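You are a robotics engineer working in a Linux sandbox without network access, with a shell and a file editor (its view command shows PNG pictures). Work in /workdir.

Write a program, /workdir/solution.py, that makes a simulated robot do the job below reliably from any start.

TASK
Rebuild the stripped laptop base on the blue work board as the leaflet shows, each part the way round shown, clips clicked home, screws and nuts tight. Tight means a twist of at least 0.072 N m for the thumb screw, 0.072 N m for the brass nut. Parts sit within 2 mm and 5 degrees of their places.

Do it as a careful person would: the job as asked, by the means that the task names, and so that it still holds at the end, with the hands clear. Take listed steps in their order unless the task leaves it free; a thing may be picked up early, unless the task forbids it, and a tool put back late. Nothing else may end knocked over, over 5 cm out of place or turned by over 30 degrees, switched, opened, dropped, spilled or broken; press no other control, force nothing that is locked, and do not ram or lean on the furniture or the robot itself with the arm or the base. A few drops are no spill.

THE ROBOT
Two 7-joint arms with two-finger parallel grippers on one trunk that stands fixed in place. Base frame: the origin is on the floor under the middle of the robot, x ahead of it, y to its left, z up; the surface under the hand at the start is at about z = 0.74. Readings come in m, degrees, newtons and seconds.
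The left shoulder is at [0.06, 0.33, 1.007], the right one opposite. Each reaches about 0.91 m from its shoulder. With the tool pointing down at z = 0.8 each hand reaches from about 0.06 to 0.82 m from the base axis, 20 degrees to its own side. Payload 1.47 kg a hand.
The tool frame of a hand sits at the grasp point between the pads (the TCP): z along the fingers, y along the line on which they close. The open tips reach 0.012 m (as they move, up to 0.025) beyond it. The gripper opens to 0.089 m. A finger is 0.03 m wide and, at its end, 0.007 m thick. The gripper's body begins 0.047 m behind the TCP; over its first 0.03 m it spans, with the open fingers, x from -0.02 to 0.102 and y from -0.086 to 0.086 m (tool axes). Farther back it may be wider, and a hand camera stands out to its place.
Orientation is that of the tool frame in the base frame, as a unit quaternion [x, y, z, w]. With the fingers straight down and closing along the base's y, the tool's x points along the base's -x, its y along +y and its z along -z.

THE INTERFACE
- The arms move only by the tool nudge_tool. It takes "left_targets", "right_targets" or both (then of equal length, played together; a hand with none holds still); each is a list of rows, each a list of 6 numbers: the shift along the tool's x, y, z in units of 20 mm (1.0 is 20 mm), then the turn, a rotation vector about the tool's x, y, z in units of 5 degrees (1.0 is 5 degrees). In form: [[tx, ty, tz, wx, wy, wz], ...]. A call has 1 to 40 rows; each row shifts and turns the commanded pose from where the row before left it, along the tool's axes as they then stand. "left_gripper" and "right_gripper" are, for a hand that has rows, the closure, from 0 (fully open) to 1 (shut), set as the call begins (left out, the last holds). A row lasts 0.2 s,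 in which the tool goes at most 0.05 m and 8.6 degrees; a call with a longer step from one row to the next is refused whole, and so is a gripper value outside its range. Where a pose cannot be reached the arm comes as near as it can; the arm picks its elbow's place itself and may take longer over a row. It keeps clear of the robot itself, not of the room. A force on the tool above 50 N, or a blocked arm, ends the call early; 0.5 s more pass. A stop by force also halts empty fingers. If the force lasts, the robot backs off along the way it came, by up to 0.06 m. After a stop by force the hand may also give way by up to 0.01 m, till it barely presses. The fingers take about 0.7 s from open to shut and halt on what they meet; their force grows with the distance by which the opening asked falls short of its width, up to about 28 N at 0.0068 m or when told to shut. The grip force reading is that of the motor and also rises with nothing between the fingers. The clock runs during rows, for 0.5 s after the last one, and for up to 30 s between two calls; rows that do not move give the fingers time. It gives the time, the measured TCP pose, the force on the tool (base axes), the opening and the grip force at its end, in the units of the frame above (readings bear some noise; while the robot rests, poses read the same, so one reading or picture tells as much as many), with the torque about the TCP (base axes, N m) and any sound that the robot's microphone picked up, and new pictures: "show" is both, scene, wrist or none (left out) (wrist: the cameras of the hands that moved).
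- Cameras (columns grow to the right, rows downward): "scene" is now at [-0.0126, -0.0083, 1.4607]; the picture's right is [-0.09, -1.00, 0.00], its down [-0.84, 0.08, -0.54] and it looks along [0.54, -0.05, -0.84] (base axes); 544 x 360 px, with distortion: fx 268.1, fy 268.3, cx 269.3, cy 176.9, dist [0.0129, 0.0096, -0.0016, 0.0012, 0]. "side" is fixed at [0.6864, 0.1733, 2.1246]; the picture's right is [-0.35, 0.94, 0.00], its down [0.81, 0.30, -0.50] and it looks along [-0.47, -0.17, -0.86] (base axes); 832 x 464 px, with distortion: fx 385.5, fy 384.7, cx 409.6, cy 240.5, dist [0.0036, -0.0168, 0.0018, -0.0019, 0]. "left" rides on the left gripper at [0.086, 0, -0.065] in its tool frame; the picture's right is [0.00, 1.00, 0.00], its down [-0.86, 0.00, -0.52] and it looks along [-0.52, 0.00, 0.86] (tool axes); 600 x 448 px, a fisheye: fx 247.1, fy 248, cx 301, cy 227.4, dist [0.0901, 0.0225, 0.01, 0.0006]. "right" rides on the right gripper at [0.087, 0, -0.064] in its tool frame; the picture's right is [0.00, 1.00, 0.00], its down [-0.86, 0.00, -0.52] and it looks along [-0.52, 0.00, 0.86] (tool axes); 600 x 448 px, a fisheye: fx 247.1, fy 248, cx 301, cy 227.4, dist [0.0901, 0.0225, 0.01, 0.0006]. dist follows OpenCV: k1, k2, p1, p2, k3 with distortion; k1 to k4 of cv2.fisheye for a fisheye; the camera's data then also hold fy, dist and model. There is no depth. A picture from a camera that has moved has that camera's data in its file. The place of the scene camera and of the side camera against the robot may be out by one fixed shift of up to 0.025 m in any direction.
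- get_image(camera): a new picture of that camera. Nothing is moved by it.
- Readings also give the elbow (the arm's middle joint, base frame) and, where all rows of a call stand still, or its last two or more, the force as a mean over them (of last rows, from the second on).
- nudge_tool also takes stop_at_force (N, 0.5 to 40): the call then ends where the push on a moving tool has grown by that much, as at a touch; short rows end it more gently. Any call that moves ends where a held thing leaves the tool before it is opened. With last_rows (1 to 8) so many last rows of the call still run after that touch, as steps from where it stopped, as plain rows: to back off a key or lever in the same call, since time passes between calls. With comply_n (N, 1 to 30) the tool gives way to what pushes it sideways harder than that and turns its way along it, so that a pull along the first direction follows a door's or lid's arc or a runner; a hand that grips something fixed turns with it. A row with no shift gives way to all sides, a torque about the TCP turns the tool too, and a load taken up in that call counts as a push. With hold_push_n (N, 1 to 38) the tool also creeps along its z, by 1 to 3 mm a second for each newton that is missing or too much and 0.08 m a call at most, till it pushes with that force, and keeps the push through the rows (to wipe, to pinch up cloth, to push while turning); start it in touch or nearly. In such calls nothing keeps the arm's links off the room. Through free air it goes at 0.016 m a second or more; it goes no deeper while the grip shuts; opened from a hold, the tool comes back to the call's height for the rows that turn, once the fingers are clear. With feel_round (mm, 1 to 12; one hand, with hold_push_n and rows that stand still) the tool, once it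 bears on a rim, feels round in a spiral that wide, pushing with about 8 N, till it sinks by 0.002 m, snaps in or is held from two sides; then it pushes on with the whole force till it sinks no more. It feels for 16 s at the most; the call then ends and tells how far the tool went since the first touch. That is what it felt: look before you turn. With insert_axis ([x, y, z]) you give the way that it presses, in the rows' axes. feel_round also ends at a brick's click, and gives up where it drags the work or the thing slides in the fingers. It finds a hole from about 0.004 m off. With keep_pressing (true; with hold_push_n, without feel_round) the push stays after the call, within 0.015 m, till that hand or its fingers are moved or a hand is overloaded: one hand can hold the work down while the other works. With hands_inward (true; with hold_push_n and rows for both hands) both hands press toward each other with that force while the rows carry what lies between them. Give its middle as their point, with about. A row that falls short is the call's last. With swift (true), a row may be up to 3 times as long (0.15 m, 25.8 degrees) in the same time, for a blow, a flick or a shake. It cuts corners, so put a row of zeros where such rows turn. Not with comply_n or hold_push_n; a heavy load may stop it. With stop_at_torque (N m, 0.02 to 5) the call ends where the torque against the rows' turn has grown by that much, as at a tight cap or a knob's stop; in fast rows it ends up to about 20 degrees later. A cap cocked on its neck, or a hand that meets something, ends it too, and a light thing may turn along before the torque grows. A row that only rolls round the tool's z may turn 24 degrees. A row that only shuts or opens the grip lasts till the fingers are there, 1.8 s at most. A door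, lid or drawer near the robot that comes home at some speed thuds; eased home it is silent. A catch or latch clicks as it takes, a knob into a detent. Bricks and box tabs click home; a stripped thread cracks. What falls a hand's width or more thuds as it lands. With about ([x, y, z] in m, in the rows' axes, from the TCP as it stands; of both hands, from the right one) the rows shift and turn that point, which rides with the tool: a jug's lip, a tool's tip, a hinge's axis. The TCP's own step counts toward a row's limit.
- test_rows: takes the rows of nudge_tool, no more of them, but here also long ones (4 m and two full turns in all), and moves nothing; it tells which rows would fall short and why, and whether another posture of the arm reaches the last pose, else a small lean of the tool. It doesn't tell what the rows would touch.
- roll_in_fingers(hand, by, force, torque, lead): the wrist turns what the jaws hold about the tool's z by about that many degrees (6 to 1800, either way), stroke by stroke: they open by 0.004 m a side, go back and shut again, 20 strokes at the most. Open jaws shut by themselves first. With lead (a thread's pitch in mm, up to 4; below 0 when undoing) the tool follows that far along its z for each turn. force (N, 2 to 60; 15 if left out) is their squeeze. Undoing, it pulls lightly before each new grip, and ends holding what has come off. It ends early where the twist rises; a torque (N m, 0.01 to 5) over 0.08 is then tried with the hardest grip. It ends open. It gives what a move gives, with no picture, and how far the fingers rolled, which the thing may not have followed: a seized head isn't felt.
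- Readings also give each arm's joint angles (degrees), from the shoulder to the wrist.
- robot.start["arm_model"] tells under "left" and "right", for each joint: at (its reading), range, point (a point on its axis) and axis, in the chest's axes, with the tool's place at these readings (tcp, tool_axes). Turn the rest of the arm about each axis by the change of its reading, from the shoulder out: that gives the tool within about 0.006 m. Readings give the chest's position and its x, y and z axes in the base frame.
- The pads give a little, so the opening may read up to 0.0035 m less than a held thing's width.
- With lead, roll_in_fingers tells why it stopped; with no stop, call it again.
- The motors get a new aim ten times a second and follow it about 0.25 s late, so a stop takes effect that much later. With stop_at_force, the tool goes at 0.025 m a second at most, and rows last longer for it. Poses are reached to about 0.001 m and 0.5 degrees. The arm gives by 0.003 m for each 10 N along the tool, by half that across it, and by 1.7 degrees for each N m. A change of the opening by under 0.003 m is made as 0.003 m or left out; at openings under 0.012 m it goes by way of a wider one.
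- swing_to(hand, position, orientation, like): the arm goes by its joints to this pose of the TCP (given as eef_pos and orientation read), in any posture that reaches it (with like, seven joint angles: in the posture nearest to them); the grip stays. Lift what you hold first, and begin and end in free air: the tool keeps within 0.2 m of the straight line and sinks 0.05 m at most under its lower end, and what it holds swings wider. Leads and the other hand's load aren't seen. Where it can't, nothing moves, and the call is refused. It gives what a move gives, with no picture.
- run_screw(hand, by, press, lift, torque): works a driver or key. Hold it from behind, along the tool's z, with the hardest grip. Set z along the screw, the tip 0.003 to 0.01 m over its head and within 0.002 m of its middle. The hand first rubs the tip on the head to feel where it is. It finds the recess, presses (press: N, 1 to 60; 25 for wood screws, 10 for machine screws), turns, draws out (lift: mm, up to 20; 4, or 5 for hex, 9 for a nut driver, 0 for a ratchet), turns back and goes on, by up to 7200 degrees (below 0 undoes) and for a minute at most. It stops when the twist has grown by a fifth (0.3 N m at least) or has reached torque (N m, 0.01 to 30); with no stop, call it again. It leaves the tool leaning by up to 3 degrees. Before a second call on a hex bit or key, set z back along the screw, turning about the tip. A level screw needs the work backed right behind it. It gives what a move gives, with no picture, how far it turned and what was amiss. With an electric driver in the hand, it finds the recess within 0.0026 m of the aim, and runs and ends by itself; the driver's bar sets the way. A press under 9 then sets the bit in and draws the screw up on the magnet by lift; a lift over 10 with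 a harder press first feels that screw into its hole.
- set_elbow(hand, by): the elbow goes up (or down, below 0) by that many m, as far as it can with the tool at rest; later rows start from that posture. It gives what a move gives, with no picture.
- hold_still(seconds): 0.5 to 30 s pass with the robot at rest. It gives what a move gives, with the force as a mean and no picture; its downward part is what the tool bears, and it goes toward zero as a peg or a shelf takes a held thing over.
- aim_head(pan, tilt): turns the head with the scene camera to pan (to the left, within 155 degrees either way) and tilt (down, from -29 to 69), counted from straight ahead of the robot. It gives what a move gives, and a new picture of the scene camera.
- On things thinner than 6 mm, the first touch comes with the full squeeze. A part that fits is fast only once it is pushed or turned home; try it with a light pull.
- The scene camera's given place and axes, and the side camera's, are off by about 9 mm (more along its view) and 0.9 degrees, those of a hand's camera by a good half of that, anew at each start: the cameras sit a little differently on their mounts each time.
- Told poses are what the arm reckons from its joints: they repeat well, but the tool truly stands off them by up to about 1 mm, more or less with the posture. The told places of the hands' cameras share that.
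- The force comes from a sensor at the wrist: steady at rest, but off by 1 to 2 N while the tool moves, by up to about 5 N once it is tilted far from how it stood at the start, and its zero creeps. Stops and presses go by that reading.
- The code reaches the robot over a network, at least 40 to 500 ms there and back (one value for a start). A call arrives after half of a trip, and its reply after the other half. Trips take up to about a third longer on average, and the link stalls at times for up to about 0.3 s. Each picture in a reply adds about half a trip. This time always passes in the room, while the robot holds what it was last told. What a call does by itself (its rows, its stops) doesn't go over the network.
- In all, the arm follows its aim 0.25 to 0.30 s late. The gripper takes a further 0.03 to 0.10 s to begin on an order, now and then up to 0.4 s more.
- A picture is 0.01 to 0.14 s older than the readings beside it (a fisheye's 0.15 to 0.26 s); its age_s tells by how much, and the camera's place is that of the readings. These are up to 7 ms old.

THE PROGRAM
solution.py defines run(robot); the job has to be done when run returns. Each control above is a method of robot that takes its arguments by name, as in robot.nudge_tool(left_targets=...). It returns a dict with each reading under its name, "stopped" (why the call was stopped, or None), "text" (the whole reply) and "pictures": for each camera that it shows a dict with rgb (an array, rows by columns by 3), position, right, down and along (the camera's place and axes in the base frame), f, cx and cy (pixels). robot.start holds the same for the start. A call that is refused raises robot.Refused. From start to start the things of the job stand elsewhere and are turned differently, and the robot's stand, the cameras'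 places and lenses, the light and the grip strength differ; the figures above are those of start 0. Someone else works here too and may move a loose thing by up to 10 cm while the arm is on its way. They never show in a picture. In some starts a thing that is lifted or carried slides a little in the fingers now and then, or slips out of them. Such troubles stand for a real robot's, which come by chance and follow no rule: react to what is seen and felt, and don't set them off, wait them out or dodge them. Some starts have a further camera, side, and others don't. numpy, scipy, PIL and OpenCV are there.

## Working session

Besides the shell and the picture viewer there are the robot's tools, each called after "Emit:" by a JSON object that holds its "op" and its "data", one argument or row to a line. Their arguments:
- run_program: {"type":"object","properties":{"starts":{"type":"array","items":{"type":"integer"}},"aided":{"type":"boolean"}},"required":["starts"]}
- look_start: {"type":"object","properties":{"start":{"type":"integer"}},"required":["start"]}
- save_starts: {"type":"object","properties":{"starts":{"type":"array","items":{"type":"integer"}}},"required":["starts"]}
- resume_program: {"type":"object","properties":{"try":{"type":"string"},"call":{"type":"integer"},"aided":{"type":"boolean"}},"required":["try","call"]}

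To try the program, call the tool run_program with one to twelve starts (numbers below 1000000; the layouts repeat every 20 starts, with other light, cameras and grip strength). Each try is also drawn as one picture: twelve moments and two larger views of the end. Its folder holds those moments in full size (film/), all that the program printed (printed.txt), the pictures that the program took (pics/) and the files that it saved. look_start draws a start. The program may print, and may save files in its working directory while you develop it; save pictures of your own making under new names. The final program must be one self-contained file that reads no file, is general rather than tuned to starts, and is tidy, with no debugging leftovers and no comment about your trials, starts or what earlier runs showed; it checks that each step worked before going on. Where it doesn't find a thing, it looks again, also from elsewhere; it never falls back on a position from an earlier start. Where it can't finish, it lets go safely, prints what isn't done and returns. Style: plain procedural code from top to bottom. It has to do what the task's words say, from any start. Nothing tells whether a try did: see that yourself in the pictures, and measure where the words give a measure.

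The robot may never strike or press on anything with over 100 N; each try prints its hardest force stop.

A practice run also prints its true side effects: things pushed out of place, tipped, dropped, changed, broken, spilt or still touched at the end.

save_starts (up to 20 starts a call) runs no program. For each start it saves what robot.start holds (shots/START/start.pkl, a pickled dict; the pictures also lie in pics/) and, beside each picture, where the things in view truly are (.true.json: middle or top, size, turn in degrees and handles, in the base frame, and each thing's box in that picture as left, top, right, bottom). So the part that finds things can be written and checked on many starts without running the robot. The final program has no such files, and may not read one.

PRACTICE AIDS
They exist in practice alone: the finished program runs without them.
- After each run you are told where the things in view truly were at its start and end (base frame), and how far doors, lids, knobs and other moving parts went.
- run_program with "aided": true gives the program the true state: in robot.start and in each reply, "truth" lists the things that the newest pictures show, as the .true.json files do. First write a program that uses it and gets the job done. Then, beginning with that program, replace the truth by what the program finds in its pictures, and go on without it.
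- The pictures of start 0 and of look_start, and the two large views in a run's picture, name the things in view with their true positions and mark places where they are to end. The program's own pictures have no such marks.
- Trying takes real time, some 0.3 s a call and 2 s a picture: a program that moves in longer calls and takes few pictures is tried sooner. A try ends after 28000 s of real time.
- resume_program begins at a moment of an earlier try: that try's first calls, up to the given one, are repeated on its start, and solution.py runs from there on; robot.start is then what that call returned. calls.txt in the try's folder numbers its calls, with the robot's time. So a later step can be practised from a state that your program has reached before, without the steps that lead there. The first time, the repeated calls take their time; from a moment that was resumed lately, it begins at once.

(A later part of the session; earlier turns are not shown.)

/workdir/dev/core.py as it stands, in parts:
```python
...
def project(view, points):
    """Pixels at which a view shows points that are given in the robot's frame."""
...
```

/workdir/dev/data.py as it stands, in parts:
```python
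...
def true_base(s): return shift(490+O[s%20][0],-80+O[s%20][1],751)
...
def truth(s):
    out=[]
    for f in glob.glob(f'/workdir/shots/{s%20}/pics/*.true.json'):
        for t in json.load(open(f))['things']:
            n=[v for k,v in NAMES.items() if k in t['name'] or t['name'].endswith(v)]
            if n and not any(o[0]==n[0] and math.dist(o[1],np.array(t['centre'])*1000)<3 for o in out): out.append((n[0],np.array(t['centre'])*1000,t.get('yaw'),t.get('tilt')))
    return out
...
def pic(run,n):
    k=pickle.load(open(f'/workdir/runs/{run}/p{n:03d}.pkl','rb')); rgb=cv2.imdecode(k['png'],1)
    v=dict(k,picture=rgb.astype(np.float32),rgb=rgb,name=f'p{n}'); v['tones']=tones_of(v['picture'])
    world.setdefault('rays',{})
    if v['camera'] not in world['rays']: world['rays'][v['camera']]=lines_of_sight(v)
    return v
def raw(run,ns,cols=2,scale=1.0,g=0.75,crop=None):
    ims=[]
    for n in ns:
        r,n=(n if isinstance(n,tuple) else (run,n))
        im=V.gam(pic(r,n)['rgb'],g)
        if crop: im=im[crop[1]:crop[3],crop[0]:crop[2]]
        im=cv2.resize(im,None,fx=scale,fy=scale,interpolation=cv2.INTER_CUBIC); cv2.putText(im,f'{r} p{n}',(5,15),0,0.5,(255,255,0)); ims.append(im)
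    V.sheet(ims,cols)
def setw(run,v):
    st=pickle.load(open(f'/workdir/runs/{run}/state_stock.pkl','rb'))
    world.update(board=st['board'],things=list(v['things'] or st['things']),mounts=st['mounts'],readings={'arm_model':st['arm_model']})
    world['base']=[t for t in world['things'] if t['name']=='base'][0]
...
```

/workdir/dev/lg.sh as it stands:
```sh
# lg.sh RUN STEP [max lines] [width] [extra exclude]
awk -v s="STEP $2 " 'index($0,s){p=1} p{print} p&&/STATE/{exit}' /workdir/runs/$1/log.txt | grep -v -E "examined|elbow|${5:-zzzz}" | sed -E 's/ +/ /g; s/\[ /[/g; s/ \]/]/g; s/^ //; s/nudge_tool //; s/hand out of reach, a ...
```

```bash
cd /workdir/dev; cat p5_look.py p6_calib.py
```

```text
# ---------------------------------------------------------------- looking for things

def lines_of_sight(view):
    """The direction in which each pixel looks, in the camera's axes."""
    angles = np.radians(np.arange(0, 88 if view["model"] == "fisheye" else 60, 0.25))
    ahead = np.c_[np.sin(angles), 0 * angles, np.cos(angles)]
    radii = (project({**view, "pose": np.eye(4)}, ahead)[:, 0] - view["cx"]) / view["f"]
    rows, columns = np.indices(view["picture"].shape[:2])
    x, y = (columns - view["cx"]) / view["f"], (rows - view["cy"]) / view["fy"]
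    radius = np.hypot(x, y) + 1e-9
    angle = np.interp(radius, radii, angles)
    return np.dstack([x / radius * np.sin(angle), y / radius * np.sin(angle), np.cos(angle)]).astype(np.float32)


def colour_density(tones, colours):
    table = COLOUR_TABLE[colours]
    return density(tones, table[..., :3], table[..., 3:])


def ground_density(tones):
    """How usual each pixel's tones are for bare board or table, going by the pixels round it."""
    coarse = cv2.medianBlur(np.clip(tones[::4, ::4] * 64 + 128.5, 0, 255).astype(np.uint8), 13)
    coarse = (coarse.astype(np.float32) - 128) / 64
    grounds = [COLOUR_NAMES.index(c) for c in ("board", "table")]
    likes = [np.clip(2.5 * likeness(coarse, c) - 0.5, 0, 1).astype(np.float32) for c in grounds]
    total = np.ones(tones.shape[:2], np.float32)
    for ground, like in zip(grounds, likes):
        weight = cv2.GaussianBlur(like, (0, 0), 1.5)
        local = cv2.GaussianBlur(coarse * like[..., None], (0, 0), 1.5) / (weight[..., None] + 1e-6)
        local, weight, other = (cv2.resize(image, tones.shape[1::-1]) for image in (local, weight, 1 - np.maximum(*likes)))
        lit = density(tones, local, np.float32([0.08, 0.05, 0.03]))
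        shaded = density(tones, local - np.float32([0.2, 0, 0]), np.float32([0.16, 0.06, 0.03]))
        total += np.minimum(4 * weight, 1) * (0.7 * lit + 0.2 * shaded) + 0.4 * other * colour_density(tones, ground)
    return total


def make_view(camera, picture):
    view = {key: picture[key] for key in ("f", "fy", "cx", "cy", "dist", "model")}
    view.update(camera=camera, pose=shift(*1000 * np.array(picture["position"])), blockers=[], picture=picture["rgb"].astype(np.float32))
    view["pose"][:3, :3] = np.array([picture["right"], picture["down"], picture["along"]]).T
    view["tones"] = tones_of(view["picture"])
    if camera in HANDS:
        view["tool"] = tool_pose(camera)
        view["pose"] = view["tool"] @ world["mounts"].setdefault(camera, inverse(view["tool"]) @ view["pose"])
        view["blockers"] = [(fingers(gap_of(camera), 0.6), view["tool"])]
    if camera not in world["rays"]:
        world["rays"][camera] = lines_of_sight(view)
    return view


def look(camera):
    return make_view(camera, ask("get_image", camera=camera)["pictures"][camera])


def level_of_board():
    return world["board"]["pose"][2, 3] - 3


def heights_under(points, things):
    """The top of the table, the board or whichever of these things stands under each point."""
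    tops = np.full(len(points), level_of_board() - 8)
    eye = points.mean(0) + [0, 0, 1e5]
    for thing in [world["board"], *things]:
        back = inverse(thing["pose"])
        shares = cast(solids_of(thing), carry(back, eye), carry(back, points))[1]
        hit = np.isfinite(shares)
        tops[hit] = np.maximum(tops[hit], eye[2] + shares[hit] * (points[hit, 2] - eye[2]))
    return tops


def built():
    return [thing for thing in world["things"] if thing.get("fitted")]


def clearance(name, pose, margin=0):
    """How far a thing at this pose is over the ground, with its outline widened by a margin."""
    corners = corners_of(SHAPES[name], pose)
    outward = unit((corners - middle_of(name, pose)) * [1, 1, 0])
    return (corners[:, 2] - heights_under(corners + margin * outward, built())).min()


def unrest(name, pose):
    """How far a thing at this pose would float over the ground, or be sunk into it."""
    return max(-clearance(name, pose, -2), clearance(name, pose, 2), 0)


def board_before(name, pose):
    """The board as a blocker, if a thing reaches down behind its edge."""
    low = name in SMALL and corners_of(SHAPES[name], pose)[:, 2].min() < level_of_board() - 4
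    return [(SHAPES["board"], shift(0, 0, -0.5) @ world["board"]["pose"])] if low else []


def covered(solids, pose, view, step=1, blockers=()):
    """The rows and columns of the pixels that a shape covers, with its colours and distances there."""
    height, width = view["tones"].shape[:2]
    pixels = project(view, corners_of(solids, pose))
    margin = 2 + 0.1 * np.ptp(pixels, axis=0).max()
    low = np.maximum(pixels.min(0) - margin, 0).astype(int) // step * step
    high = np.maximum(np.minimum(pixels.max(0) + margin, [width, height]).astype(int), low)
    rows, columns = (grid.ravel() for grid in np.mgrid[low[1]:high[1]:step, low[0]:high[0]:step])
    camera = inverse(pose) @ view["pose"]
    colours, distances = cast(solids, camera[:3, 3], carry(camera, world["rays"][view["camera"]][rows, columns]))
    hit = np.isfinite(distances)
    for others, place in blockers:
        camera = inverse(place) @ view["pose"]
        hit &= distances < cast(others, camera[:3, 3], carry(camera, world["rays"][view["camera"]][rows, columns]))[1]
    return rows[hit], columns[hit], colours[hit], distances[hit]


def usual_of(view):
    """For each pixel, how well it is explained without a further thing; 0 where the view shows nothing of use."""
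    if "usual" not in view:
        view["usual"] = ground_density(view["tones"])
        rays = world["rays"][view["camera"]][::4, ::4]
        seen = in_sight(view, carry(view["pose"], 400 * rays.reshape(-1, 3))).reshape(rays.shape[:2])
        view["usual"] *= cv2.resize(seen.astype(np.uint8), view["usual"].shape[::-1], interpolation=cv2.INTER_NEAREST)
    return view["usual"]


def explain(things, view, sure):
    """Marks known things in a view, so that they are not taken for others. The surer, the less may lie on them."""
    usual = usual_of(view)
    nearest, shown = np.full(usual.shape, np.inf), np.full(usual.shape, -1)
    for thing in things:
        rows, columns, colours, distances = covered(solids_of(thing), thing["pose"], view, 2)
        front = distances < nearest[rows, columns]
        nearest[rows[front], columns[front]], shown[rows[front], columns[front]] = distances[front], colours[front]
    usual[(cv2.dilate(np.uint8(shown >= 0), np.ones((2, 2))) > 0) & (usual > 0)] = sure
    for colour in np.unique(shown[shown >= 0]):
        mask = (cv2.dilate(np.uint8(shown == colour), np.ones((5, 5))) > 0) & (usual > 0)
        usual[mask] = np.maximum(usual[mask], colour_density(view["tones"][mask], colour) + sure)


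def evidence(view, rows, columns, colours):
    """How much better these pixels suit the given colours than what is expected there anyway."""
    usual = usual_of(view)[rows, columns]
    return np.clip(np.log((colour_density(view["tones"][rows, columns], colours) + 0.3) / (usual + 1e-3)), -3, 3) * (usual > 0)


def pixels_at(view, points):
    height, width = view["tones"].shape[:2]
    pixels = np.rint(project(view, points)).astype(int)
    return np.clip(pixels[..., 1], 0, height - 1), np.clip(pixels[..., 0], 0, width - 1)


def stencil(name, lie):
    """A lying thing seen from above: points with their colours and weights. Those round its rim weigh against it."""
    solids = SHAPES[name]
    corners = corners_of(solids, lie)
    lie = shift(*-middle_of(name, lie)[:2], -corners[:, 2].min()) @ lie
    low, high = corners_of(solids, lie).min(0), corners_of(solids, lie).max(0)
    step = math.sqrt(np.prod(high[:2] - low[:2]) / {"heat sink": 500, "base": 400}.get(name, 40 + 1.2 * max(high - low)))
    x, y = np.meshgrid(*[np.arange(-2.5 * step, h - l + 3 * step, step) + l for l, h in zip(low[:2], high[:2])])
    floor, eye = np.c_[x.ravel(), y.ravel(), 0 * x.ravel()], np.array([0, 0, 5000.0])
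    colours, shares = cast(solids, carry(inverse(lie), eye), carry(inverse(lie), floor))
    inside = np.isfinite(shares)
    away = cv2.distanceTransform((~inside).reshape(x.shape).astype(np.uint8), cv2.DIST_L2, 3).ravel()
    rim = (away > 1.5) & (away < 2.5) if step < 3 else (away > 0) & (away < 1.5)
    floor[:, 2] = np.where(inside, 5000 * (1 - shares), high[2] / 2)
    counts = np.bincount(colours[inside])
    weights = counts[colours[inside]] ** -0.4
    return {"lie": lie, "points": np.r_[floor[inside], floor[rim]], "size": np.sort(high[:2] - low[:2]),
            "colours": np.r_[colours[inside], np.full(rim.sum(), counts.argmax())],
            "weights": np.r_[weights / weights.sum(), np.full(rim.sum(), -1.4 / rim.sum())]}


def rate_places(pattern, places, view, level):
    """How well a stencil suits a view at each place, given as x, y and yaw."""
    cos, sin = np.cos(np.radians(places[:, 2:])), np.sin(np.radians(places[:, 2:]))
    x, y, z = pattern["points"].T
    points = np.stack([places[:, :1] + cos * x - sin * y, places[:, 1:2] + sin * x + cos * y, level + z + 0 * cos], -1)
    marks = evidence(view, *pixels_at(view, points), pattern["colours"])
    return np.where(pattern["weights"] < 0, np.maximum(marks, 0), marks) @ pattern["weights"]


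def view_costs(views, points):
    """For each view and point, a figure that is low where the point is seen from near and from above."""
    costs = []
    for view in views:
        lines = view["pose"][:3, 3] - points
        seen = usual_of(view)[pixels_at(view, points)] > 0
        for dx, dy in ((15, 15), (15, -15), (-15, 15), (-15, -15)):
            seen = seen * (1 - 0.2 * (usual_of(view)[pixels_at(view, points + [dx, dy, 0])] == 0))
        costs.append(np.sum(lines ** 2, 1) / np.maximum(lines[:, 2], 1) / (seen + 1e-6))
    return np.array(costs)


def best_apart(name, rated_places, size, count, variety):
    """The best-rated places, each a rating, a place and a view: up to variety of them, turned differently, at any one spot."""
    chosen = []
    for item in sorted(rated_places, key=lambda item: -item[0]):
        near = [place for _, place, _ in chosen if math.dist(place[:2], item[1][:2]) < 5 + 0.55 * size]
        if len(chosen) < count and len(near) < variety and all(abs(wrap(place[2] - item[1][2], PERIODS.get(name, 360))) > 55 for place in near):
            chosen.append(item)
    return chosen


def candidates(name, views, centre, extent, level, count, variety=2):
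    """The likeliest rough poses of a thing that lies at about this level, within an extent of the centre.

    For each way of lying it gives up to count poses, and up to variety of them at any one spot."""
    poses = []
    for lie in LIES.get(name, [np.eye(4)]):
        pattern = stencil(name, lie)
        step = min(max(2.5, pattern["size"][0] / 6), 6 if name == "heat sink" else 30)
        steps = np.array([step, step, min(30, math.degrees(2.2 * step / pattern["size"][1]))])
        x, y = np.meshgrid(*[np.arange(-e, e + step / 2, step) + c for c, e in zip(centre, extent)])
        points = np.c_[x.ravel(), y.ravel(), np.full(x.size, level + 5)]
        costs = view_costs(views, points)
        found, refined = [], []
        for number, view in enumerate(views):
            mine = points[(costs.argmin(0) == number) & (costs.min(0) < 1e4)]
            spots = mine[:, None] + np.array([(u, v, 0) for u in (-1, 0, 1) for v in (-1, 0, 1)]) * step * 1.2
            marks = np.max([evidence(view, *pixels_at(view, spots), c) for c in set(pattern["colours"])], 0)
            mine = mine[np.mean(marks > -0.3, 1) > 0.4]
            places = np.array([(*point[:2], yaw) for point in mine for yaw in np.arange(0, 360, steps[2])]).reshape(-1, 3)
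            if len(places):
                ratings = np.concatenate([rate_places(pattern, places[i:i + 2000], view, level) for i in range(0, len(places), 2000)])
                found += [(ratings[i], places[i], view) for i in np.argsort(-ratings)[:1000] if ratings[i] > -0.6]
        for rating, place, view in best_apart(name, found, pattern["size"][1], 3 * count + 3, variety + 1):
            for share in 0.5 ** np.arange(1, math.log2(step) + 1):
                trials = place + share * steps * (np.indices((5, 5, 3)).reshape(3, -1).T - [2, 2, 1])
                ratings = rate_places(pattern, trials, view, level)
                rating, place = ratings.max(), trials[ratings.argmax()]
            refined.append((rating, place, view))
        for _, place, _ in best_apart(name, refined, pattern["size"][1], count, variety):
            poses.append(shift(*place[:2], level) @ turn("z", place[2]) @ pattern["lie"])
    return poses


def best_views(name, pose, views, count):
    costs = view_costs(views, middle_of(name, pose)[None])[:, 0]
    return [views[i] for i in np.argsort(costs)[:count] if costs[i] < 2.2 * costs.min()]


def suitability(name, pose, views):
    """How well the colours of the views suit a thing at this pose, less how far its main colour spills over its rim."""
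    step = 3 if name in ("base", "mainboard", "battery") else 1
    marks, kinds, spills = [], [], []
    for view in views:
        rows, columns, colours, _ = covered(SHAPES[name], pose, view, step, board_before(name, pose))
        seen = usual_of(view)[rows, columns] > 0
        if seen.sum() > 15:
            mask = np.ones(view["usual"].shape, np.uint8)
            mask[rows, columns] = 0
            away = cv2.distanceTransform(mask, cv2.DIST_L2, 3)
            marks.append(evidence(view, rows[seen], columns[seen], colours[seen]))
            kinds.append(colours[seen])
            spills.append(evidence(view, *np.nonzero((away > 1.5 + step) & (away < 4 + step)), np.bincount(colours).argmax()))
    if not marks:
        return -3.0
    kinds = np.concatenate(kinds)
    return float(np.average(np.concatenate(marks), weights=np.bincount(kinds)[kinds] ** -0.4) - np.maximum(np.concatenate(spills), 0).mean())


def brightness_round(pose, view, radii, angles, heights):
    """A view's brightness at points round a thing's axis; the angles count from the side toward the camera."""
    eye = carry(inverse(pose), view["pose"][:3, 3])
    angles = math.atan2(eye[1], eye[0]) + np.radians(angles)
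    points = np.stack(np.broadcast_arrays(radii * np.cos(angles), radii * np.sin(angles), heights), -1)
    return sample(view["tones"], project(view, carry(pose, points)))[..., 0]


def ribbing(pose, view):
    """How clearly a view shows the ribs on the side of a screw's head, from 0 to 1."""
    grey = brightness_round(pose, view, 6.15, np.linspace(-48, 48, 25), np.linspace(3.2, 8.4, 8)[:, None])
    bends = grey[:, 2:-2] - (grey[:, :-4] + grey[:, 4:]) / 2
    return float(np.clip(np.median(np.abs(bends.mean(0))) / (0.03 + np.median(bends.std(0))) - 0.25, 0, 1))


def shows_collar(pose, views):
    """Whether the slanting views show a dark arc on top of a standing nut: its collar, which belongs underneath."""
    slanting = [view for view in views if unit(carry(inverse(pose), view["pose"][:3, 3]))[2] < 0.88]
    profiles = [brightness_round(pose, view, np.arange(2.5, 6, 0.5)[:, None], np.arange(-50, 51, 5), 10).mean(1) for view in slanting]
    return bool(profiles) and np.mean([(grey[0] + grey[-1]) / 2 - grey[2:5].min() for grey in profiles]) > 0.11


def rated(name, pose, views, spreads, reaches):
    """Fits a thing to the views and rates the result."""
    pose, agreement = fit(SHAPES[name], pose, views, spreads, reaches, blockers=board_before(name, pose))
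    rating = suitability(name, pose, views) + 4 * agreement
    if name in SMALL:
        rating -= 0.2 * np.clip(unrest(name, pose) - 1, 0, 6)
    if name == "screw":
        rating += 2.5 * max(ribbing(pose, view) for view in views) - 1
    return {"name": name, "pose": pose, "rating": rating, "agreement": agreement}


def sighting_of(name, pose, views):
    """Finds how high a thing lies on the first view's line of sight, and fits it from there."""
    eye = views[0]["pose"][:3, 3] - middle_of(name, pose)
    reach = max(3.5, 2.5 * views[0]["f"] / np.linalg.norm(eye))
    spreads = [3, 3, 3, 6, 6, 6] if len(views) > 1 else [3, 3, 1, 3, 3, 6]
    if name in SMALL:
        drop = level_of_board() - corners_of(SHAPES[name], pose)[:, 2].min()
        lifts = [shift(*eye * rise / eye[2]) @ pose for rise in {round(rise) for rise in (drop, drop - 8, -clearance(name, pose, -2), 0)}]
        pose = max(lifts, key=lambda lifted: suitability(name, lifted, views) - 0.2 * min(unrest(name, lifted), 7))
        spreads[2] /= 3
    elif len(views) > 1:
        lifts = [shift(*eye * rise / eye[2]) @ pose for rise in (0, -8, -4, 4, 8, 14)]
        pose = max(lifts, key=lambda lifted: suitability(name, lifted, views[1:]))
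    return rated(name, pose, views, spreads, (reach, reach, 2.5, 1.5))


def find(name, views, centre, extent, level, count=4, variety=2):
    """Sightings of a thing, the best first."""
    poses = candidates(name, views, centre, extent, level, count, variety)
    return sorted((sighting_of(name, pose, best_views(name, pose, views, 3)) for pose in poses), key=rating_of, reverse=True)


def rating_of(sighting):
    return sighting["rating"]


def agreement_with(name, pose, view):
    return fit(SHAPES[name], pose, [view], [0.3] * 6, (1.5,), blockers=board_before(name, pose))[1]


def laid_flat(name, pose):
    """The pose, turned about the thing's middle till the thing lies level."""
    up = pose[2, :3] * ([1, 1, 0] if name in ROUND and abs(pose[2, 2]) < 0.7 else np.abs(pose[2, :3]) == np.abs(pose[2, :3]).max())
    axis, middle = np.cross(pose[:3, :3] @ unit(up), [0, 0, 1]), middle_of(name, pose)
    return shift(*middle) @ spin(unit(axis) * math.degrees(math.asin(np.linalg.norm(axis)))) @ shift(*-middle) @ pose


def examine(thing, views):
    """The best sighting of a thing at about its last known place, with all the poses that look alike tried out.

    The first view is from above; it alone tells which way a screw points."""
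    name, known = thing["name"], thing["pose"]
    judges = views[:1] if name == "screw" else views
    poses = [known] + candidates(name, views[:1], middle_of(name, known)[:2], (14, 14), corners_of(SHAPES[name], known)[:, 2].min(), 2)
    best = max((sighting_of(name, pose, judges) for pose in poses), key=rating_of)
    centre = shift(*SHAPES[name][0]["middle"])
    start = shift(*middle_of(name, best["pose"])) if name in ROUND else best["pose"] @ centre
    others = [sighting_of(name, start @ change @ inverse(centre), judges) for change in LOOKALIKES.get(name, [turn("z", 180)])]
    best = max([best] + others, key=rating_of)
    if len(judges) < len(views):
        best = sighting_of(name, best["pose"], views)
    level = rated(name, laid_flat(name, best["pose"]), views, [2, 2, 2 if len(views) > 1 else 0.5, 0.1, 0.1, 4], (3, 2, 1.5))
    note("examined", name, len(views), best["rating"], best["agreement"], best["pose"], "level", level["rating"], level["pose"], sorted([round(o["rating"], 1) for o in others])[-3:])
    if level["rating"] > best["rating"] - (1.5 if name == "cell" and unrest(name, level["pose"]) < 1 else 0.3):
        best = level
    if name == "nut" and abs(best["pose"][2, 2]) > 0.7:
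        standing = best["pose"] @ UPENDED if best["pose"][2, 2] < 0 else best["pose"]
        best["pose"] = standing @ UPENDED if thing.get("upended") or shows_collar(standing, views) else standing
    if name in ROUND:
        best["pose"] = frame(best["pose"][:3, 3], best["pose"][:3, 2], known[:3, 0] + 0.01 * known[:3, 1])
    return best


# ---------------------------------------------------------------- calibrating the hand cameras

def remounted(view, mount):
    return {**view, "pose": view["tool"] @ mount}


def solve_mount(views, base):
    """How a hand's camera really sits, and where the base lies, from views of the base at several wrist angles."""
    solids, mount, spreads = SHAPES["base"], world["mounts"][views[0]["camera"]], np.array([8, 8, 8, 1, 1, 1, 20, 20, 0.05, 0.1, 0.1, 5])
    marks = np.array([(60, 0, 0), (-60, 0, 0), (0, -120, 0), (0, 60, 0)])

    def changed(values):
        return mount @ shift(*values[:3]) @ spin(values[3:6]), base @ shift(*values[6:9]) @ spin(values[9:])

    def misses(values):
        trial, pose = changed(values)
        gaps = [carry(view["tool"] @ trial @ from_camera, marks) - carry(pose, marks) for view, from_camera in seen]
        return np.r_[np.ravel(gaps), values / spreads]

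    def scene(values):
        trial, pose = changed(values)
        return [(solids, pose, remounted(view, trial), ()) for view in views]

    for _ in range(2):
        seen = []
        for view in (remounted(view, mount) for view in views):
            guesses = [base] + candidates("base", [view], base[:2, 3], (30, 30), base[2, 3] - 3, 1)
            pose, agreement = max((fit(solids, guess, [view], [8, 8, 8, 1.5, 1.5, 2], (16, 8, 4, 2, 1.5)) for guess in guesses), key=lambda f: f[1])
            if agreement > 0.45:
                seen.append((view, inverse(view["pose"]) @ pose))
        mount, base = changed(least_squares(misses, np.zeros(12), loss="soft_l1", f_scale=0.5).x)
    values, agreement = adjust(scene, [3, 3, 3, 1, 1, 1, 3, 3, 0.01, 0.05, 0.05, 1], (3, 2, 1.5), False)
    return (*changed(values), agreement * len(seen) / len(views))
```

```bash
cd /workdir/dev; sh lg.sh 013_start108 11 60 200; grep -n "found" ../runs/013_start108/log.txt | sed -E 's/ +/ /g' | cut -c1-150 | head -50
```

```text
85 p036 154.1 STEP 11 heat sink
86 p036 158.3 UNWIND 0 [[14.65 444.42 -25.01] r[0.1 -0. 59.6]] [98.7 15.7 -129.2 139.4 15.7 51.7 25.3]
163 p072 252.9 STATE 11 real 981
6: 44 p022 68.0 found mainboard [[ 608.72 -221.17 761.49] r[-0.2 0. -0.1]] 4.58
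7: 44 p022 68.0 found battery [[639.99 360.76 745.83] r[0.5 1.1 0.5]] 3.30
8: 44 p022 68.0 found drive [[558.84 284.72 744.26] r[-3.6 -0.8 -0.1]] 4.69
9: 44 p022 68.0 found fan [[ 465.57 -253.95 747.78] r[ -0.4 -0.3 104. ]] 5.34
10: 44 p022 68.0 found foam [[401.08 364.43 747.99] r[ 5.3 -2.8 -179.7]] 4.97
11: 44 p022 68.0 found memory [[384.69 86.38 751.81] r[0.6 1.6 0.4]] 4.11
12: 44 p022 68.0 found memory [[383.49 188.09 755.27] r[-0.1 2.3 0. ]] 4.08
13: 44 p022 68.0 found port card [[472.94 274.53 755.94] r[-0.8 0.8 0.9]] 4.75
14: 44 p022 68.0 found switch card [[466.85 414.66 754.69] r[-0.1 -0.7 -0.5]] 4.69
15: 44 p022 68.0 found processor [[385.94 -2.73 753.09] r[ 1.2 0.4 -0. ]] 4.89
16: 44 p022 68.0 found radio card [[385.81 -68.63 755.77] r[-4.1 0.7 -0.4]] 3.37
17: 44 p022 68.0 found cell [[390.37 269.62 756.36] r[ -9.4 -5.9 -139.1]] 5.93
18: 44 p022 68.0 found speaker [[567.7 504.27 747.39] r[ -0.4 1.3 177.8]] 3.87
19: 44 p022 68.0 found speaker [[329.93 291.26 746.51] r[ 4.6 -11.3 -35.7]] 3.82
20: 44 p022 68.0 found nut [[ 327.76 -153.42 739.37] r[ 1.3 1.5 105.9]] 6.05
21: 44 p022 68.0 found nut [[ 365.32 -121.38 747.61] r[ -1. 0.3 -98.3]] 5.62
22: 44 p022 68.0 found jack [[328.96 449.73 738.71] r[ 2. 1.9 -76.9]] 3.79
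23: 44 p022 68.0 found sticker [[351.74 450.34 746.04] r[ 0.8 -2.9 -0.1]] 5.23
24: 44 p022 68.0 found screw [[427.32 241.38 753.52] r[ 123.5 8.3 -122.7]] 5.06
25: 44 p022 68.0 found screw [[425.43 437.35 753.73] r[-75.5 65.5 75.5]] 4.32
26: 44 p022 68.0 found pad [[ 419.22 -155.58 744.71] r[ 2.6 5.2 -179.5]] 3.88
```

```bash
cd /workdir/dev; cat > t.py <<'E'
from data import *
print([t for t in truth(8) if t[0]=='heat sink'])
run='013_start108'
v=pic(run,40); setw(run,v)
c=np.array([344,-377,750.])
best=[]
for n in list(range(1,23))+list(range(37,73)):
    v=pic(run,n); px=project(v,c[None])[0]
    d=np.linalg.norm(v['pose'][:3,3]-c)
    if 30<px[0]<570 and 20<px[1]<330: best.append((d,n,px))
best.sort(key=lambda b:b[0])
print([(round(b[0]),b[1],b[2].round()) for b in best[:10]])
raw(run,[b[1] for b in best[:4]],2,1.0)
E
python t.py
```

```text
[('heat sink', array([ 344., -377.,  750.]), 17.0, 18)]
[(185, 61, array([313.,  82.])), (219, 12, array([228., 153.])), (245, 22, array([134.,  60.])), (261, 57, array([513., 137.])), (293, 58, array([570.,  42.])), (301, 14, array([ 90., 175.])), (321, 16, array([38., 98.])), (389, 37, array([551., 247.])), (434, 40, array([568., 258.]))]
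```

View /tmp/a.png

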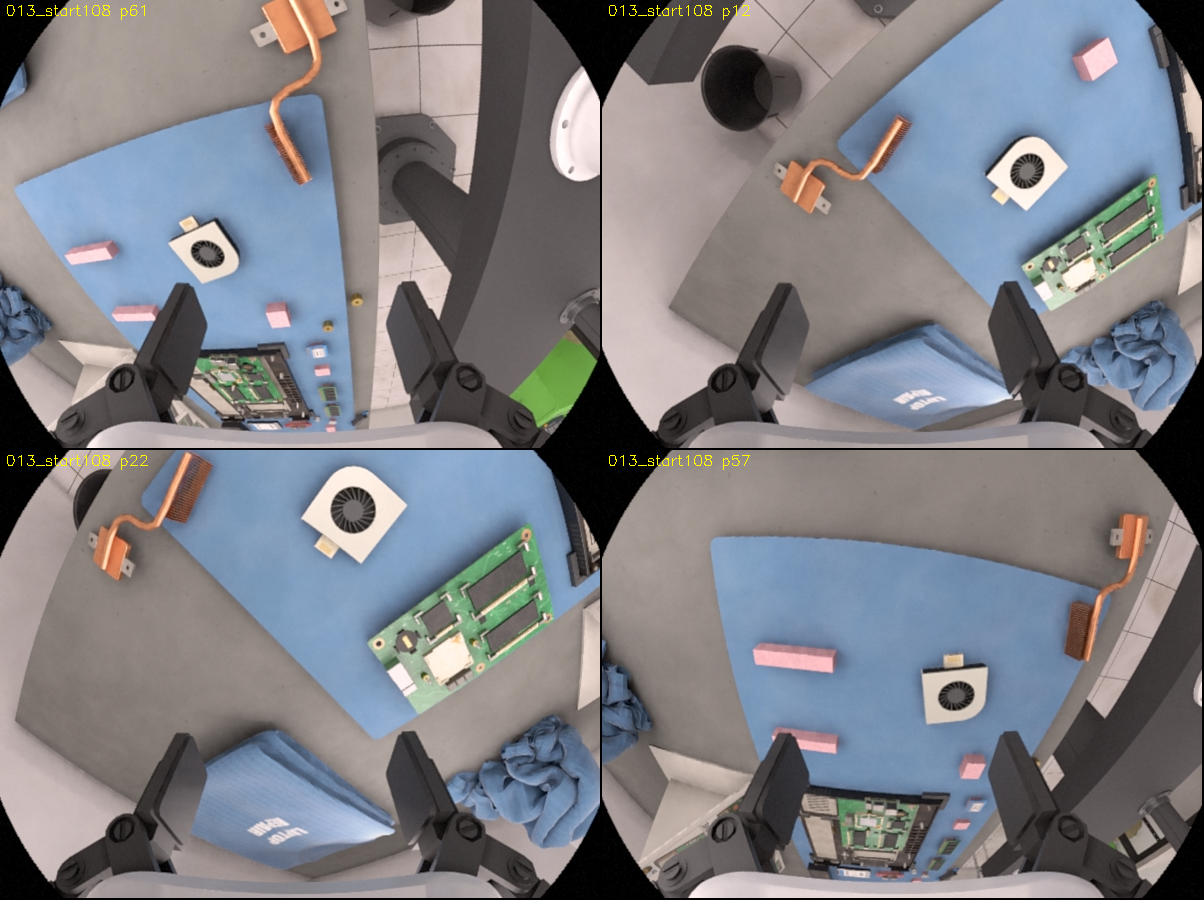

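```bash
cd /workdir/dev; cat ts.py; cat > t.py <<'E'
from data import *
for s in range(20):
    b=true_base(s)[:3,3]
    print(s,[((t[1]-b).round(),t[2],t[3]) for t in truth(s) if t[0]=='heat sink'])
E
python t.py; ls /workdir/runs | tr '\n' ' '; nproc
```

```text
"""stock search offline: python ts.py run..."""
from data import *
LOG=[]
core.note=lambda *a: LOG.append(a)
def stock_views(run):
    st=pickle.load(open(f'/workdir/runs/{run}/state_stock.pkl','rb')); world.clear(); world.update(mounts=st['mounts'],rays={},base=st['base'],things=[st['base']])
    st['base']['fitted']=True
    vs=[pic(run,n) for n in (1,2,6,7,*range(11,23))]
    vs=[remounted(v,world['mounts'][v['camera']]) for v in vs]
    pose,ag=fit(SHAPES['board'],st['base']['pose'],vs,[2,2,0.01,0.01,0.01,0.5],(5,3,2,1.5))
    world['board']={'name':'board','pose':pose}
    [explain([world['base']],v,3000) for v in vs]
    return vs,ag
ORDER=("mainboard", "battery", "drive", "fan", "heat sink", "foam", "memory", "port card", "switch card","processor", "radio card", "cell", "speaker", "nut", "jack", "sticker", "screw", "pad")
if __name__=='__main__':
  for run in sys.argv[1:]:
    s=int(run.split('start')[1]); t0=time.time(); vs,ag=stock_views(run)
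    for name in ORDER: f=search(name,vs,max(1,sum(st[0]==name for st in STEPS)),on_board(-45,0,0),(185,470),[RESTS.get(name,0)]); world['things']+=f+[pad_under(t) for t in f if name in RESTS]
    T=truth(s); out=[]
    for t in world['things']:
        if t['name'] in SMALL:
            d=min([(np.linalg.norm(box_middle(t['name'],t['pose'])-c),tl) for n,c,y,tl in T if n==t['name']],default=(99,0))
            out.append(f"{t['name'][:2]} {t['rating']:.1f} e{d[0]:.0f} t{tilt_of(t['pose']):.0f}/{d[1]}")
    miss=[n for n,c,y,tl in T if not any(t['name']==n and np.linalg.norm(box_middle(n,t['pose'])-c)<12 for t in world['things'])]
    miss+=[n for n in set(x[0] for x in STEPS) if sum(t['name']==n for t in world['things'])<sum(x[0]==n for x in STEPS)]
    low=min((round(float(t['rating']),1),t['name']) for t in world['things'] if 'rating' in t)
    print(run,low,f"{time.time()-t0:.0f}s board",(world['board']['pose']-true_base(s))[:3,3].round(1),round(yaw_of(world['board']['pose']),2),round(ag,2),'|',', '.join(out),'MISS',miss)
0 [(array([ -80., -235.,   10.]), -90.0, 0)]
1 [(array([ -80., -235.,   10.]), -90.0, 0)]
2 [(array([ -80., -235.,   10.]), -90.0, 0)]
3 [(array([-150., -218.,    2.]), -83.0, 12)]
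4 [(array([-106., -246.,   10.]), -82.0, 0)]
5 [(array([-159., -234.,    2.]), -176.0, 12)]
6 [(array([ -80., -235.,   10.]), -90.0, 0)]
7 [(array([ -80., -235.,   10.]), -90.0, 0)]
8 [(array([-196., -447.,   -1.]), 17.0, 18)]
9 [(array([ -80., -235.,   10.]), -90.0, 0)]
10 [(array([ -80., -235.,   10.]), -90.0, 0)]
11 [(array([-109., -266.,    2.]), -57.0, 12)]
12 [(array([ -80., -235.,   10.]), -90.0, 0)]
13 [(array([ -80., -235.,   10.]), -90.0, 0)]
14 [(array([-122., -231.,    8.]), 62.0, 9)]
15 [(array([-105., -235.,   10.]), -67.0, 0)]
16 [(array([ -80., -235.,   10.]), -90.0, 0)]
17 [(array([ -82., -232.,    2.]), 74.0, 12)]
18 [(array([-136., -282.,    2.]), 79.0, 12)]
19 [(array([ -80., -235.,   10.]), -90.0, 0)]
002_start3 003_start0 004_start0 005_start0 006_start0 007_start0 008_start0 008_start2 008_start3 008_start4 008_start5 008_start9 009_start0 009_start1 009_start10 009_start13 009_start16 009_start19 009_start3 009_start6 010_start2 010_start3 010_start4 010_start5 010_start6 010_start7 010_start8 011_start0 011_start1 011_start10 011_start13 011_start16 011_start19 011_start2 011_start3 011_start4 011_start6 011_start9 012_start0 012_start12 012_start13 012_start2 012_start4 012_start9 013_start100 013_start101 013_start102 013_start103 013_start104 013_start105 013_start108 013_start109 013_start112 013_start113 013_start114 013_start115 2
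```

```bash
cd /workdir/dev; sh lg.sh 013_start114 11 70 190; echo; sh lg.sh 013_start103 11 30 190; sh lg.sh 013_start109 11 30 190
```

```text
84 p036 170.9 STEP 11 heat sink
86 p037 174.8 plan right put [[1.5 -0. 27.76] r[-180. 0. 0.]] 14.80 1.86 0.50
88 p038 177.7 plan right put [[1.5 0. 27.76] r[180. -0. -0.]] 14.80 1.86 0.49
90 p038 183.5 down 0.09 [-0.32 -0.1 -0.09] 14.80 [-0.4 -0.1 0.]
91 p038 184.7 shut [[0.2 0.24 0.58] r[-0.1 0.1 0.1]] 5.80 [0. -0.3 0.3] 26.8
92 p039 184.7 in hand [-0.1 -0.04 -0.37] [-1.33 -1.67 0.54]
93 p039 186.9 !! stopped in row 4 (right hand): the held thing left the tool; 
93 p039 186.9 LOST heat sink [[452.28 -239.7 767.46] r[13.2 -2.1 150.5]] 0.00
93 p039 186.9 LOST heat sink [[452.28 -239.7 767.46] r[13.2 -2.1 150.5]] 0.00
95 p040 188.9 plan right put [[1.5 -0. 27.76] r[-180. 0. -0.]] 14.80 2.10 0.54
97 p041 191.8 plan right put [[1.5 0. 27.76] r[-180. 0. 0.]] 14.80 2.07 0.51
99 p041 197.1 down 0.82 [0.05 0.6 -0.82] 14.40 [-0.4 0.3 -0.2]
100 p041 198.3 shut [[-0.16 -0.64 0.7] r[-0.1 0.1 0.1]] 6.10 [-0.1 0.5 0.] 27.3
101 p042 198.3 in hand [0.28 -0.1 -0.56] [-0.04 -0.43 0.22]
103 p042 201.9 !! stopped in row 4 (right hand): the held thing left the tool; 
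103 p042 201.9 LOST heat sink [[458.83 -218.5 798.26] r[7.5 -5.1 134.2]] 0.00
113 p047 213.2 found heat sink [[456.55 -249.14 756.73] r[1.9 -7.9 159.9]] 4.60
115 p048 219.3 plan right put [[1.5 0. 27.76] r[-180. 0. 0.]] 14.80 2.50 0.52
117 p049 222.1 plan right put [[1.5 0. 27.76] r[180. -0. -0.]] 14.80 2.48 0.47
119 p049 227.6 down -1.01 [-0.25 -0.22 1.01] 14.80 [-0.3 0. 0.1]
120 p049 229.2 shut [[0.94 -0.12 1.74] r[0.1 0. -0.1]] 0.00 [-0.1 -0.7 3.6] 22.0
124 p050 238.1 plan right put [[1.5 0. 27.76] r[-0. -180. 0.]] 14.80 2.88 0.61
126 p051 241.1 plan right put [[1.5 0. 27.76] r[-0. -180. 0.]] 14.80 2.78 0.74
128 p051 246.5 down 0.68 [0.15 0.07 -0.68] 15.10 [-0.3 -0.1 0.]
129 p051 247.7 shut [[0.03 -0.15 0.66] r[-0.1 -0.1 0.2]] 5.80 [-0.7 -0.2 0.] 27.3
130 p052 247.7 in hand [-0.65 -0.01 -0.13] [-0.24 1.9 0.47]
131 p052 249.7 !! stopped in row 3 (right hand): the held thing left the tool; 
131 p052 249.7 LOST heat sink [[455.43 -250.8 766.07] r[10.5 -5.3 155.7]] 0.00
131 p052 249.7 LOST heat sink [[455.43 -250.8 766.07] r[10.5 -5.3 155.7]] 0.00
133 p053 251.9 plan right put [[1.5 0. 27.76] r[0. 180. 0.]] 14.80 2.92 0.62
135 p054 254.9 plan right put [[1.5 0. 27.76] r[-0. -180. -0.]] 14.80 2.74 0.74
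137 p054 260.1 down -0.25 [-0.11 -0.27 0.25] 14.80 [-0.3 0.1 0.]
138 p054 261.4 shut [[0.17 0.14 -0.26] r[-0.1 0.2 -0.2]] 6.10 [-0.2 0. 0.] 26.8
139 p055 261.4 in hand [-0.03 0. 0.17] [-0.36 0.17 0.47]
144 p057 272.2 slip 0.19 0.18 [-0.05 0.07 0.05] [-0.84 -0.39 0.14]
144 p057 272.2 host mainboard [0.26 -0.16 -0.49] [0.14 0.08 -0.11] 0.55
145 p057 277.0 touch [[-0.25 0.71 1.65] r[0.2 -0. -0.2]] [-0.1 -0.2 0.3] [0.02 0.03 0.] 6.10
150 p059 282.6 host mainboard [-0.08 -0. 0.02] [0.05 0.03 0.17] 0.53
150 p059 282.6 CHECK heat sink [[0.32 0.54 1.06] r[-0.8 0.8 -0.9]] 0.53 2.17 TRUE [135. -151. 12.] yaw -90.0 tilt 0
150 p059 282.6 STATE 11 real 1300

85 p036 189.4 STEP 11 heat sink
86 p036 193.5 UNWIND 0 [[-16.72 401.78 -84.76] r[-0.1 0.4 74.1]] [92.7 18.9 -123.5 139.6 19.7 52.5 23.]
90 p037 202.6 plan right put [[1.5 0. 27.76] r[180. -0. 0.]] 14.80 0.76 0.61
92 p038 205.8 plan right put [[1.5 0. 27.76] r[180. -0. 0.]] 14.80 0.76 0.55
94 p038 211.6 down 0.21 [0.23 0.51 -0.21] 15.20 [-0.1 0.3 0.3]
95 p038 213.1 shut [[-0.32 -0.11 -0.84] r[0.2 0. -0.2]] 6.10 [0. 0.4 0.3] 26.8
96 p039 213.1 in hand [-0.07 0.18 0.39] [0.1 -0.3 -0.22]
101 p041 220.2 slip 0.14 0.14 [0.05 -0.04 -0.27] [-0.43 -0.52 -0.06]
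101 p041 220.2 host mainboard [1.23 0.78 0.34] [0.04 0.01 0.22] 0.55
102 p041 225.3 touch [[0.36 0.28 1.34] r[-0.1 -0.4 -0.1]] [-0.8 -0.2 0.9] [-0.01 -0.14 -0.01] 6.10
107 p043 231.4 host mainboard [-0.36 -0.05 -0.12] [0.1 0.02 -0.09] 0.54
107 p043 231.4 CHECK heat sink [[0.69 0.08 0.87] r[0.9 -1.6 -0.4]] 0.55 3.53 TRUE [85. -51. 12.] yaw -90.0 tilt 0
107 p043 231.4 STATE 11 real 1041
86 p036 160.5 STEP 11 heat sink
88 p037 164.8 plan right put [[1.5 0. 27.76] r[-180. 0. 0.]] 14.80 0.16 0.61
90 p038 166.9 plan right put [[1.5 0. 27.76] r[180. -0. -0.]] 14.80 0.13 0.58
92 p038 172.0 down -0.45 [0.06 0.02 0.45] 14.80 [-0.3 0.1 0.6]
93 p038 173.1 shut [[-0.06 -0.03 -0.45] r[-0.1 -0.1 -0.]] 6.10 [-0.6 0. 0.7] 27.5
94 p039 173.1 in hand [0.63 -0.06 -0.22] [0.55 -0.15 0.5]
99 p041 178.8 slip 0.09 0.13 [-1.59 -0.17 0.72] [0.33 -0.87 0.71]
99 p041 178.8 host mainboard [0.09 0.51 -0.63] [-0.04 -0.04 0.12] 0.52
100 p041 183.5 touch [[0.71 0.07 1.28] r[-0.1 -0. -0.2]] [-0.1 0.4 0.5] [-0.09 -0.03 -0.01] 6.10
105 p043 188.1 host mainboard [-0.03 -0.21 0.15] [0.07 -0.04 -0.09] 0.50
105 p043 188.1 CHECK heat sink [[0.57 0.29 0.96] r[1.1 -2.4 -0.4]] 0.58 3.69 TRUE [135. -201. 12.] yaw -90.0 tilt 0
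105 p043 188.1 STATE 11 real 843
```

```bash
cd /workdir/dev; sh lg.sh 013_start101 8 70 200; echo; sh lg.sh 013_start104 12 45 200
```

```text
64 p029 139.0 STEP 8 screw
66 p030 146.5 plan right hand over [[-21.38 1.94 -10.4] r[4.1 89.9 -4.1]] 21.32 2.09 0.67
68 p031 150.9 plan right hand over [[-21.36 2.16 -10.4] r[4.5 89.9 -4.5]] 21.31 1.31 0.63
70 p031 155.3 down 0.59 [0.35 0.35 -0.59] 21.50 [0. 0.2 0.]
71 p031 157.0 shut [[-0.29 -0.28 0.49] r[0.1 -0. -0.2]] 11.90 [0. 0.3 0.] 27.9
72 p032 157.0 in hand [-0.49 -0.1 -0.22] [-0.01 -0.95 -0.09]
76 p033 170.2 offered [-0.6 -0.89 -0.66] 0.78 [[-44.13 4.39 -29.83] r[-0.3 0. 0.1]]
78 p034 172.2 offered [-1.81 -0.76 -1.09] 0.70 [[-0.72 -0.05 -20.37] r[-0.3 0.3 0.]]
80 p034 175.7 down -0.10 [0.34 0.28 0.1] 20.90 [0.8 -0.5 0.2]
81 p034 176.8 shut [[-0.28 -0.38 -0.02] r[-0.1 -0.2 -0.2]] 11.90 [0.5 -0.4 0.3] 21.5
82 p035 176.8 in hand [-1.34 -0.31 0.86] [0.06 -1.83 0.]
90 p037 191.7 slip 0.43 0.43 [-3.44 -0.01 3.34] [-0.05 0.5 -0.]
90 p037 191.7 host mainboard [-0.15 -0.04 1.27] [-0.14 -0.01 0.1] 0.55
91 p037 194.7 touch [[-0.13 0.2 3.74] r[0.1 0.2 -0.2]] [-0.1 0.1 0.4] [0.05 0.03 0.02] 11.90
92 p037 201.7 !! the left went: [-0.001, 0.0008, -0.0013] | stopped in row 3 (left hand): it sank and bears again, or is held from two sides; 
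92 p037 201.7 felt [[-0.63 -0.8 2.45] r[0.4 -0.6 0.2]] [0.3 -0.7 0.1]
93 p037 203.0 eased [[-0.63 -0.8 2.45] r[0.4 -0.6 0.2]] [-0.2 0.3 2.7]
94 p037 206.9 !! left OOR: row 14 (row 14: joint 6, 7 at its end ; short by 0.0 m and 12.0 degrees)
94 p037 206.9 turned [[-1.1 0. 0.71] r[0.7 -0.8 -177.2]] [-0.1 -3.5 6.] [0. -0.05 0.01]
95 p037 208.7 pulled [[-1.1 0. 0.71] r[1. -0.5 -177.2]] [1.7 -5.8 -4.2]
100 p038 215.1 !! left OOR: row 1 (row 1: joint 6, 7 at its end ; short by 0.023 m and 1.0 degrees)
100 p038 215.1 UNWIND 1 [[57.02 2.27 -4.43] r[0.6 0.5 -0.4]] [-10.8 87.2 96.6 113.2 94.5 -94.5 -175.4]
101 p038 216.2 !! left OOR: row 2 (row 2: joint 6, 7 at its end ; short by 0.021 m and 0.0 degrees)
104 p039 222.5 host mainboard [-1.15 -0.24 -0.7] [0.05 0.04 0.18] 0.47
104 p039 222.5 CHECK screw [[0.94 1.2 1.93] r[-0. -1.4 -90.1]] 0.55 3.93 TRUE [-65. 123. 14.] yaw -112.0 tilt 0
106 p039 227.4 set -0.91 6.02 [-0.1 -0.3 0.1] [32.1 10.2 10. 138. -3.2 31.8 -62.8]
108 p039 235.5 stroke 49.59 [1.04 0.24 -0.61] 11.90 [3.3 0.4 0.1] [0.07 -0.11 0.03]
110 p039 243.8 stroke 49.71 [0.94 0.24 -0.41] 12.50 [3.1 -0.5 0.] [0.12 -0.03 0.05]
112 p039 252.1 stroke 49.26 [1.04 0.04 -0.11] 11.90 [2.7 1. 0.] [0.02 -0.04 0.03]
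114 p039 260.6 stroke 49.77 [0.54 0.04 -0.61] 12.50 [0.8 -0.5 -0.1] [0.08 -0.02 0.03]
116 p039 271.9 !! roll_in_fingers fingers rolled: 120.0 | strokes: 2
116 p039 271.9 rolled [1.34 0.64 -0.41] 18.80 [0. -0.3 0.2] [20.2 10.9 21.5 137.6 -7.5 32.6 -94.8]
118 p039 280.5 stroke 49.63 [0.74 0.04 0.19] 11.90 [3. 2.2 0.3] [0.16 -0.06 0.01]
120 p039 288.6 stroke 50.00 [-0.46 -0.26 -0.11] 11.90 [0.8 0.7 0.1] [0.13 -0.02 0.01]
122 p039 297.1 stroke 49.87 [-0.36 -0.16 0.09] 12.50 [2.8 0.4 0.] [0.02 -0.03 0.08]
124 p039 305.4 !! stopped in row 14 (left hand): the held thing left the tool; 
124 p039 305.4 stroke 49.47 [-0.76 -2.76 3.09] 9.90 [-0.6 -0.3 1.5] [0.08 0. 0.02]
126 p039 318.5 !! roll_in_fingers fingers rolled: 2.0 | strokes: 2 | stopped: the twist at the wrist rose to the torque asked for
126 p039 318.5 rolled [0.54 0.04 -0.21] 19.10 [-0.2 -0.2 0.1] [22.4 10.7 19.4 137.7 -6.5 32.5 -26.2]
128 p039 333.0 !! roll_in_fingers fingers rolled: 22.0 | strokes: 2 | stopped: the twist at the wrist rose to the torque asked for
128 p039 333.0 rolled [-0.06 0.64 -0.41] 19.10 [0.2 -0.4 0.2] [24.9 10.4 17. 137.9 -5.5 32.2 -3.6]
132 p041 336.8 host mainboard [0.52 -1.09 0.33] [0.12 0.01 -0.16] 0.58
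132 p041 336.8 CHECK screw [[-2.1 3.78 -3.93] r[0.7 -2.3 -89.9]] 0.44 0.43 TRUE [-64. 122. 11.] yaw 148.0 tilt 0
135 p042 345.5 plan right put [[0. 0. 31.43] r[127.3 -127.3 -0.]] 21.30 0.09 0.38
137 p043 348.3 plan right put [[-0. -0. 31.43] r[-127.3 127.3 0.]] 21.30 0.02 0.50
139 p043 352.8 down 0.11 [0.42 -0.38 -0.11] 20.90 [0.1 0.5 0.1]
140 p043 353.9 shut [[-0.46 0.47 0.21] r[0.1 -0.1 -0.1]] 4.10 [0. 0.7 0.2] 0.1
145 p044 365.4 plan left put [[0. -0. 31.43] r[-127.3 127.3 -0.]] 21.30 0.04 0.48
147 p045 368.2 plan left put [[0. 0. 31.43] r[-127.3 127.3 0.]] 21.30 0.03 0.60
151 p047 372.8 host mainboard [-0.11 0.19 0.08] [0.02 0.04 0.23] 0.50
151 p047 372.8 CHECK screw [[1.26 0.35 0.8] r[-0.3 0.2 -88.1]] 0.53 1.47 TRUE [-64. 122. 11.] yaw 148.0 tilt 0
153 p047 377.7 set 0.60 5.99 [-0.1 0. -0.1] [19.8 10.9 22.2 137.3 -7.6 33. 22.7]
155 p047 382.3 !! stopped in row 5 (left hand): the held thing left the tool; 
155 p047 382.3 stroke 261.63 [-0.07 -2.06 2.7] 10.40 [-0.1 -0.5 0.8] [0.1 -0.05 0.02]
157 p047 395.5 !! roll_in_fingers fingers rolled: 2.0 | strokes: 2 | stopped: the twist at the wrist rose to the torque asked for
157 p047 395.5 rolled [0.33 0.24 -0.3] 18.80 [0.4 -0.2 0.2] [19.9 10.9 21.9 137.6 -7.4 32.4 17.2]
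159 p047 409.3 !! roll_in_fingers fingers rolled: 17.0 | strokes: 2 | stopped: the twist at the wrist rose to the torque asked for
159 p047 409.3 rolled [0.03 -0.06 0.1] 19.10 [0. -0.6 0.1] [11.6 11.6 30. 137.5 -10.4 32.7 -45.4]
163 p049 413.1 host mainboard [-0.05 -0.26 -0.27] [0.05 -0.01 -0.21] 0.53
163 p049 413.1 CHECK screw [[0.39 -0.65 1.52] r[0.3 0.6 -88.]] 0.57 4.04 TRUE [-65. 122. 11.] yaw 132.0 tilt 0
166 p050 421.8 plan right put [[-0. 0. 31.43] r[-127.3 127.3 -0.]] 21.30 0.28 0.53
168 p051 425.7 plan right put [[0. 0. 31.43] r[127.3 -127.3 0.]] 21.30 0.04 0.53
170 p051 430.1 down -0.20 [0.18 0.06 0.2] 21.50 [0.3 0.8 0.]
171 p051 431.6 shut [[-0.16 -0.06 -0.1] r[-0.1 -0.1 0.1]] 4.90 [0.2 0.7 0.] 0.0
176 p052 443.0 plan left put [[-0. 0. 31.43] r[127.3 127.3 -0.]] 21.30 0.16 0.60
178 p053 445.8 plan left put [[-0. 0. 31.43] r[127.3 127.3 0.]] 21.30 0.05 0.62
180 p053 450.1 down -0.74 [-0.43 0.18 0.74] 21.20 [0. -0.6 0.1]
181 p053 451.3 shut [[0.45 -0.18 -0.64] r[0.2 -0.1 -0.]] 4.30 [-0.3 -0.4 -0.1] 0.0
191 p057 462.3 found screw [[475.78 161.9 762.29] r[111.3 29.8 -109.6]] 1.01
199 p061 473.4 found screw [[197.87 226.8 749.66] r[-69.5 -161.9 -2.7]] 1.60
```

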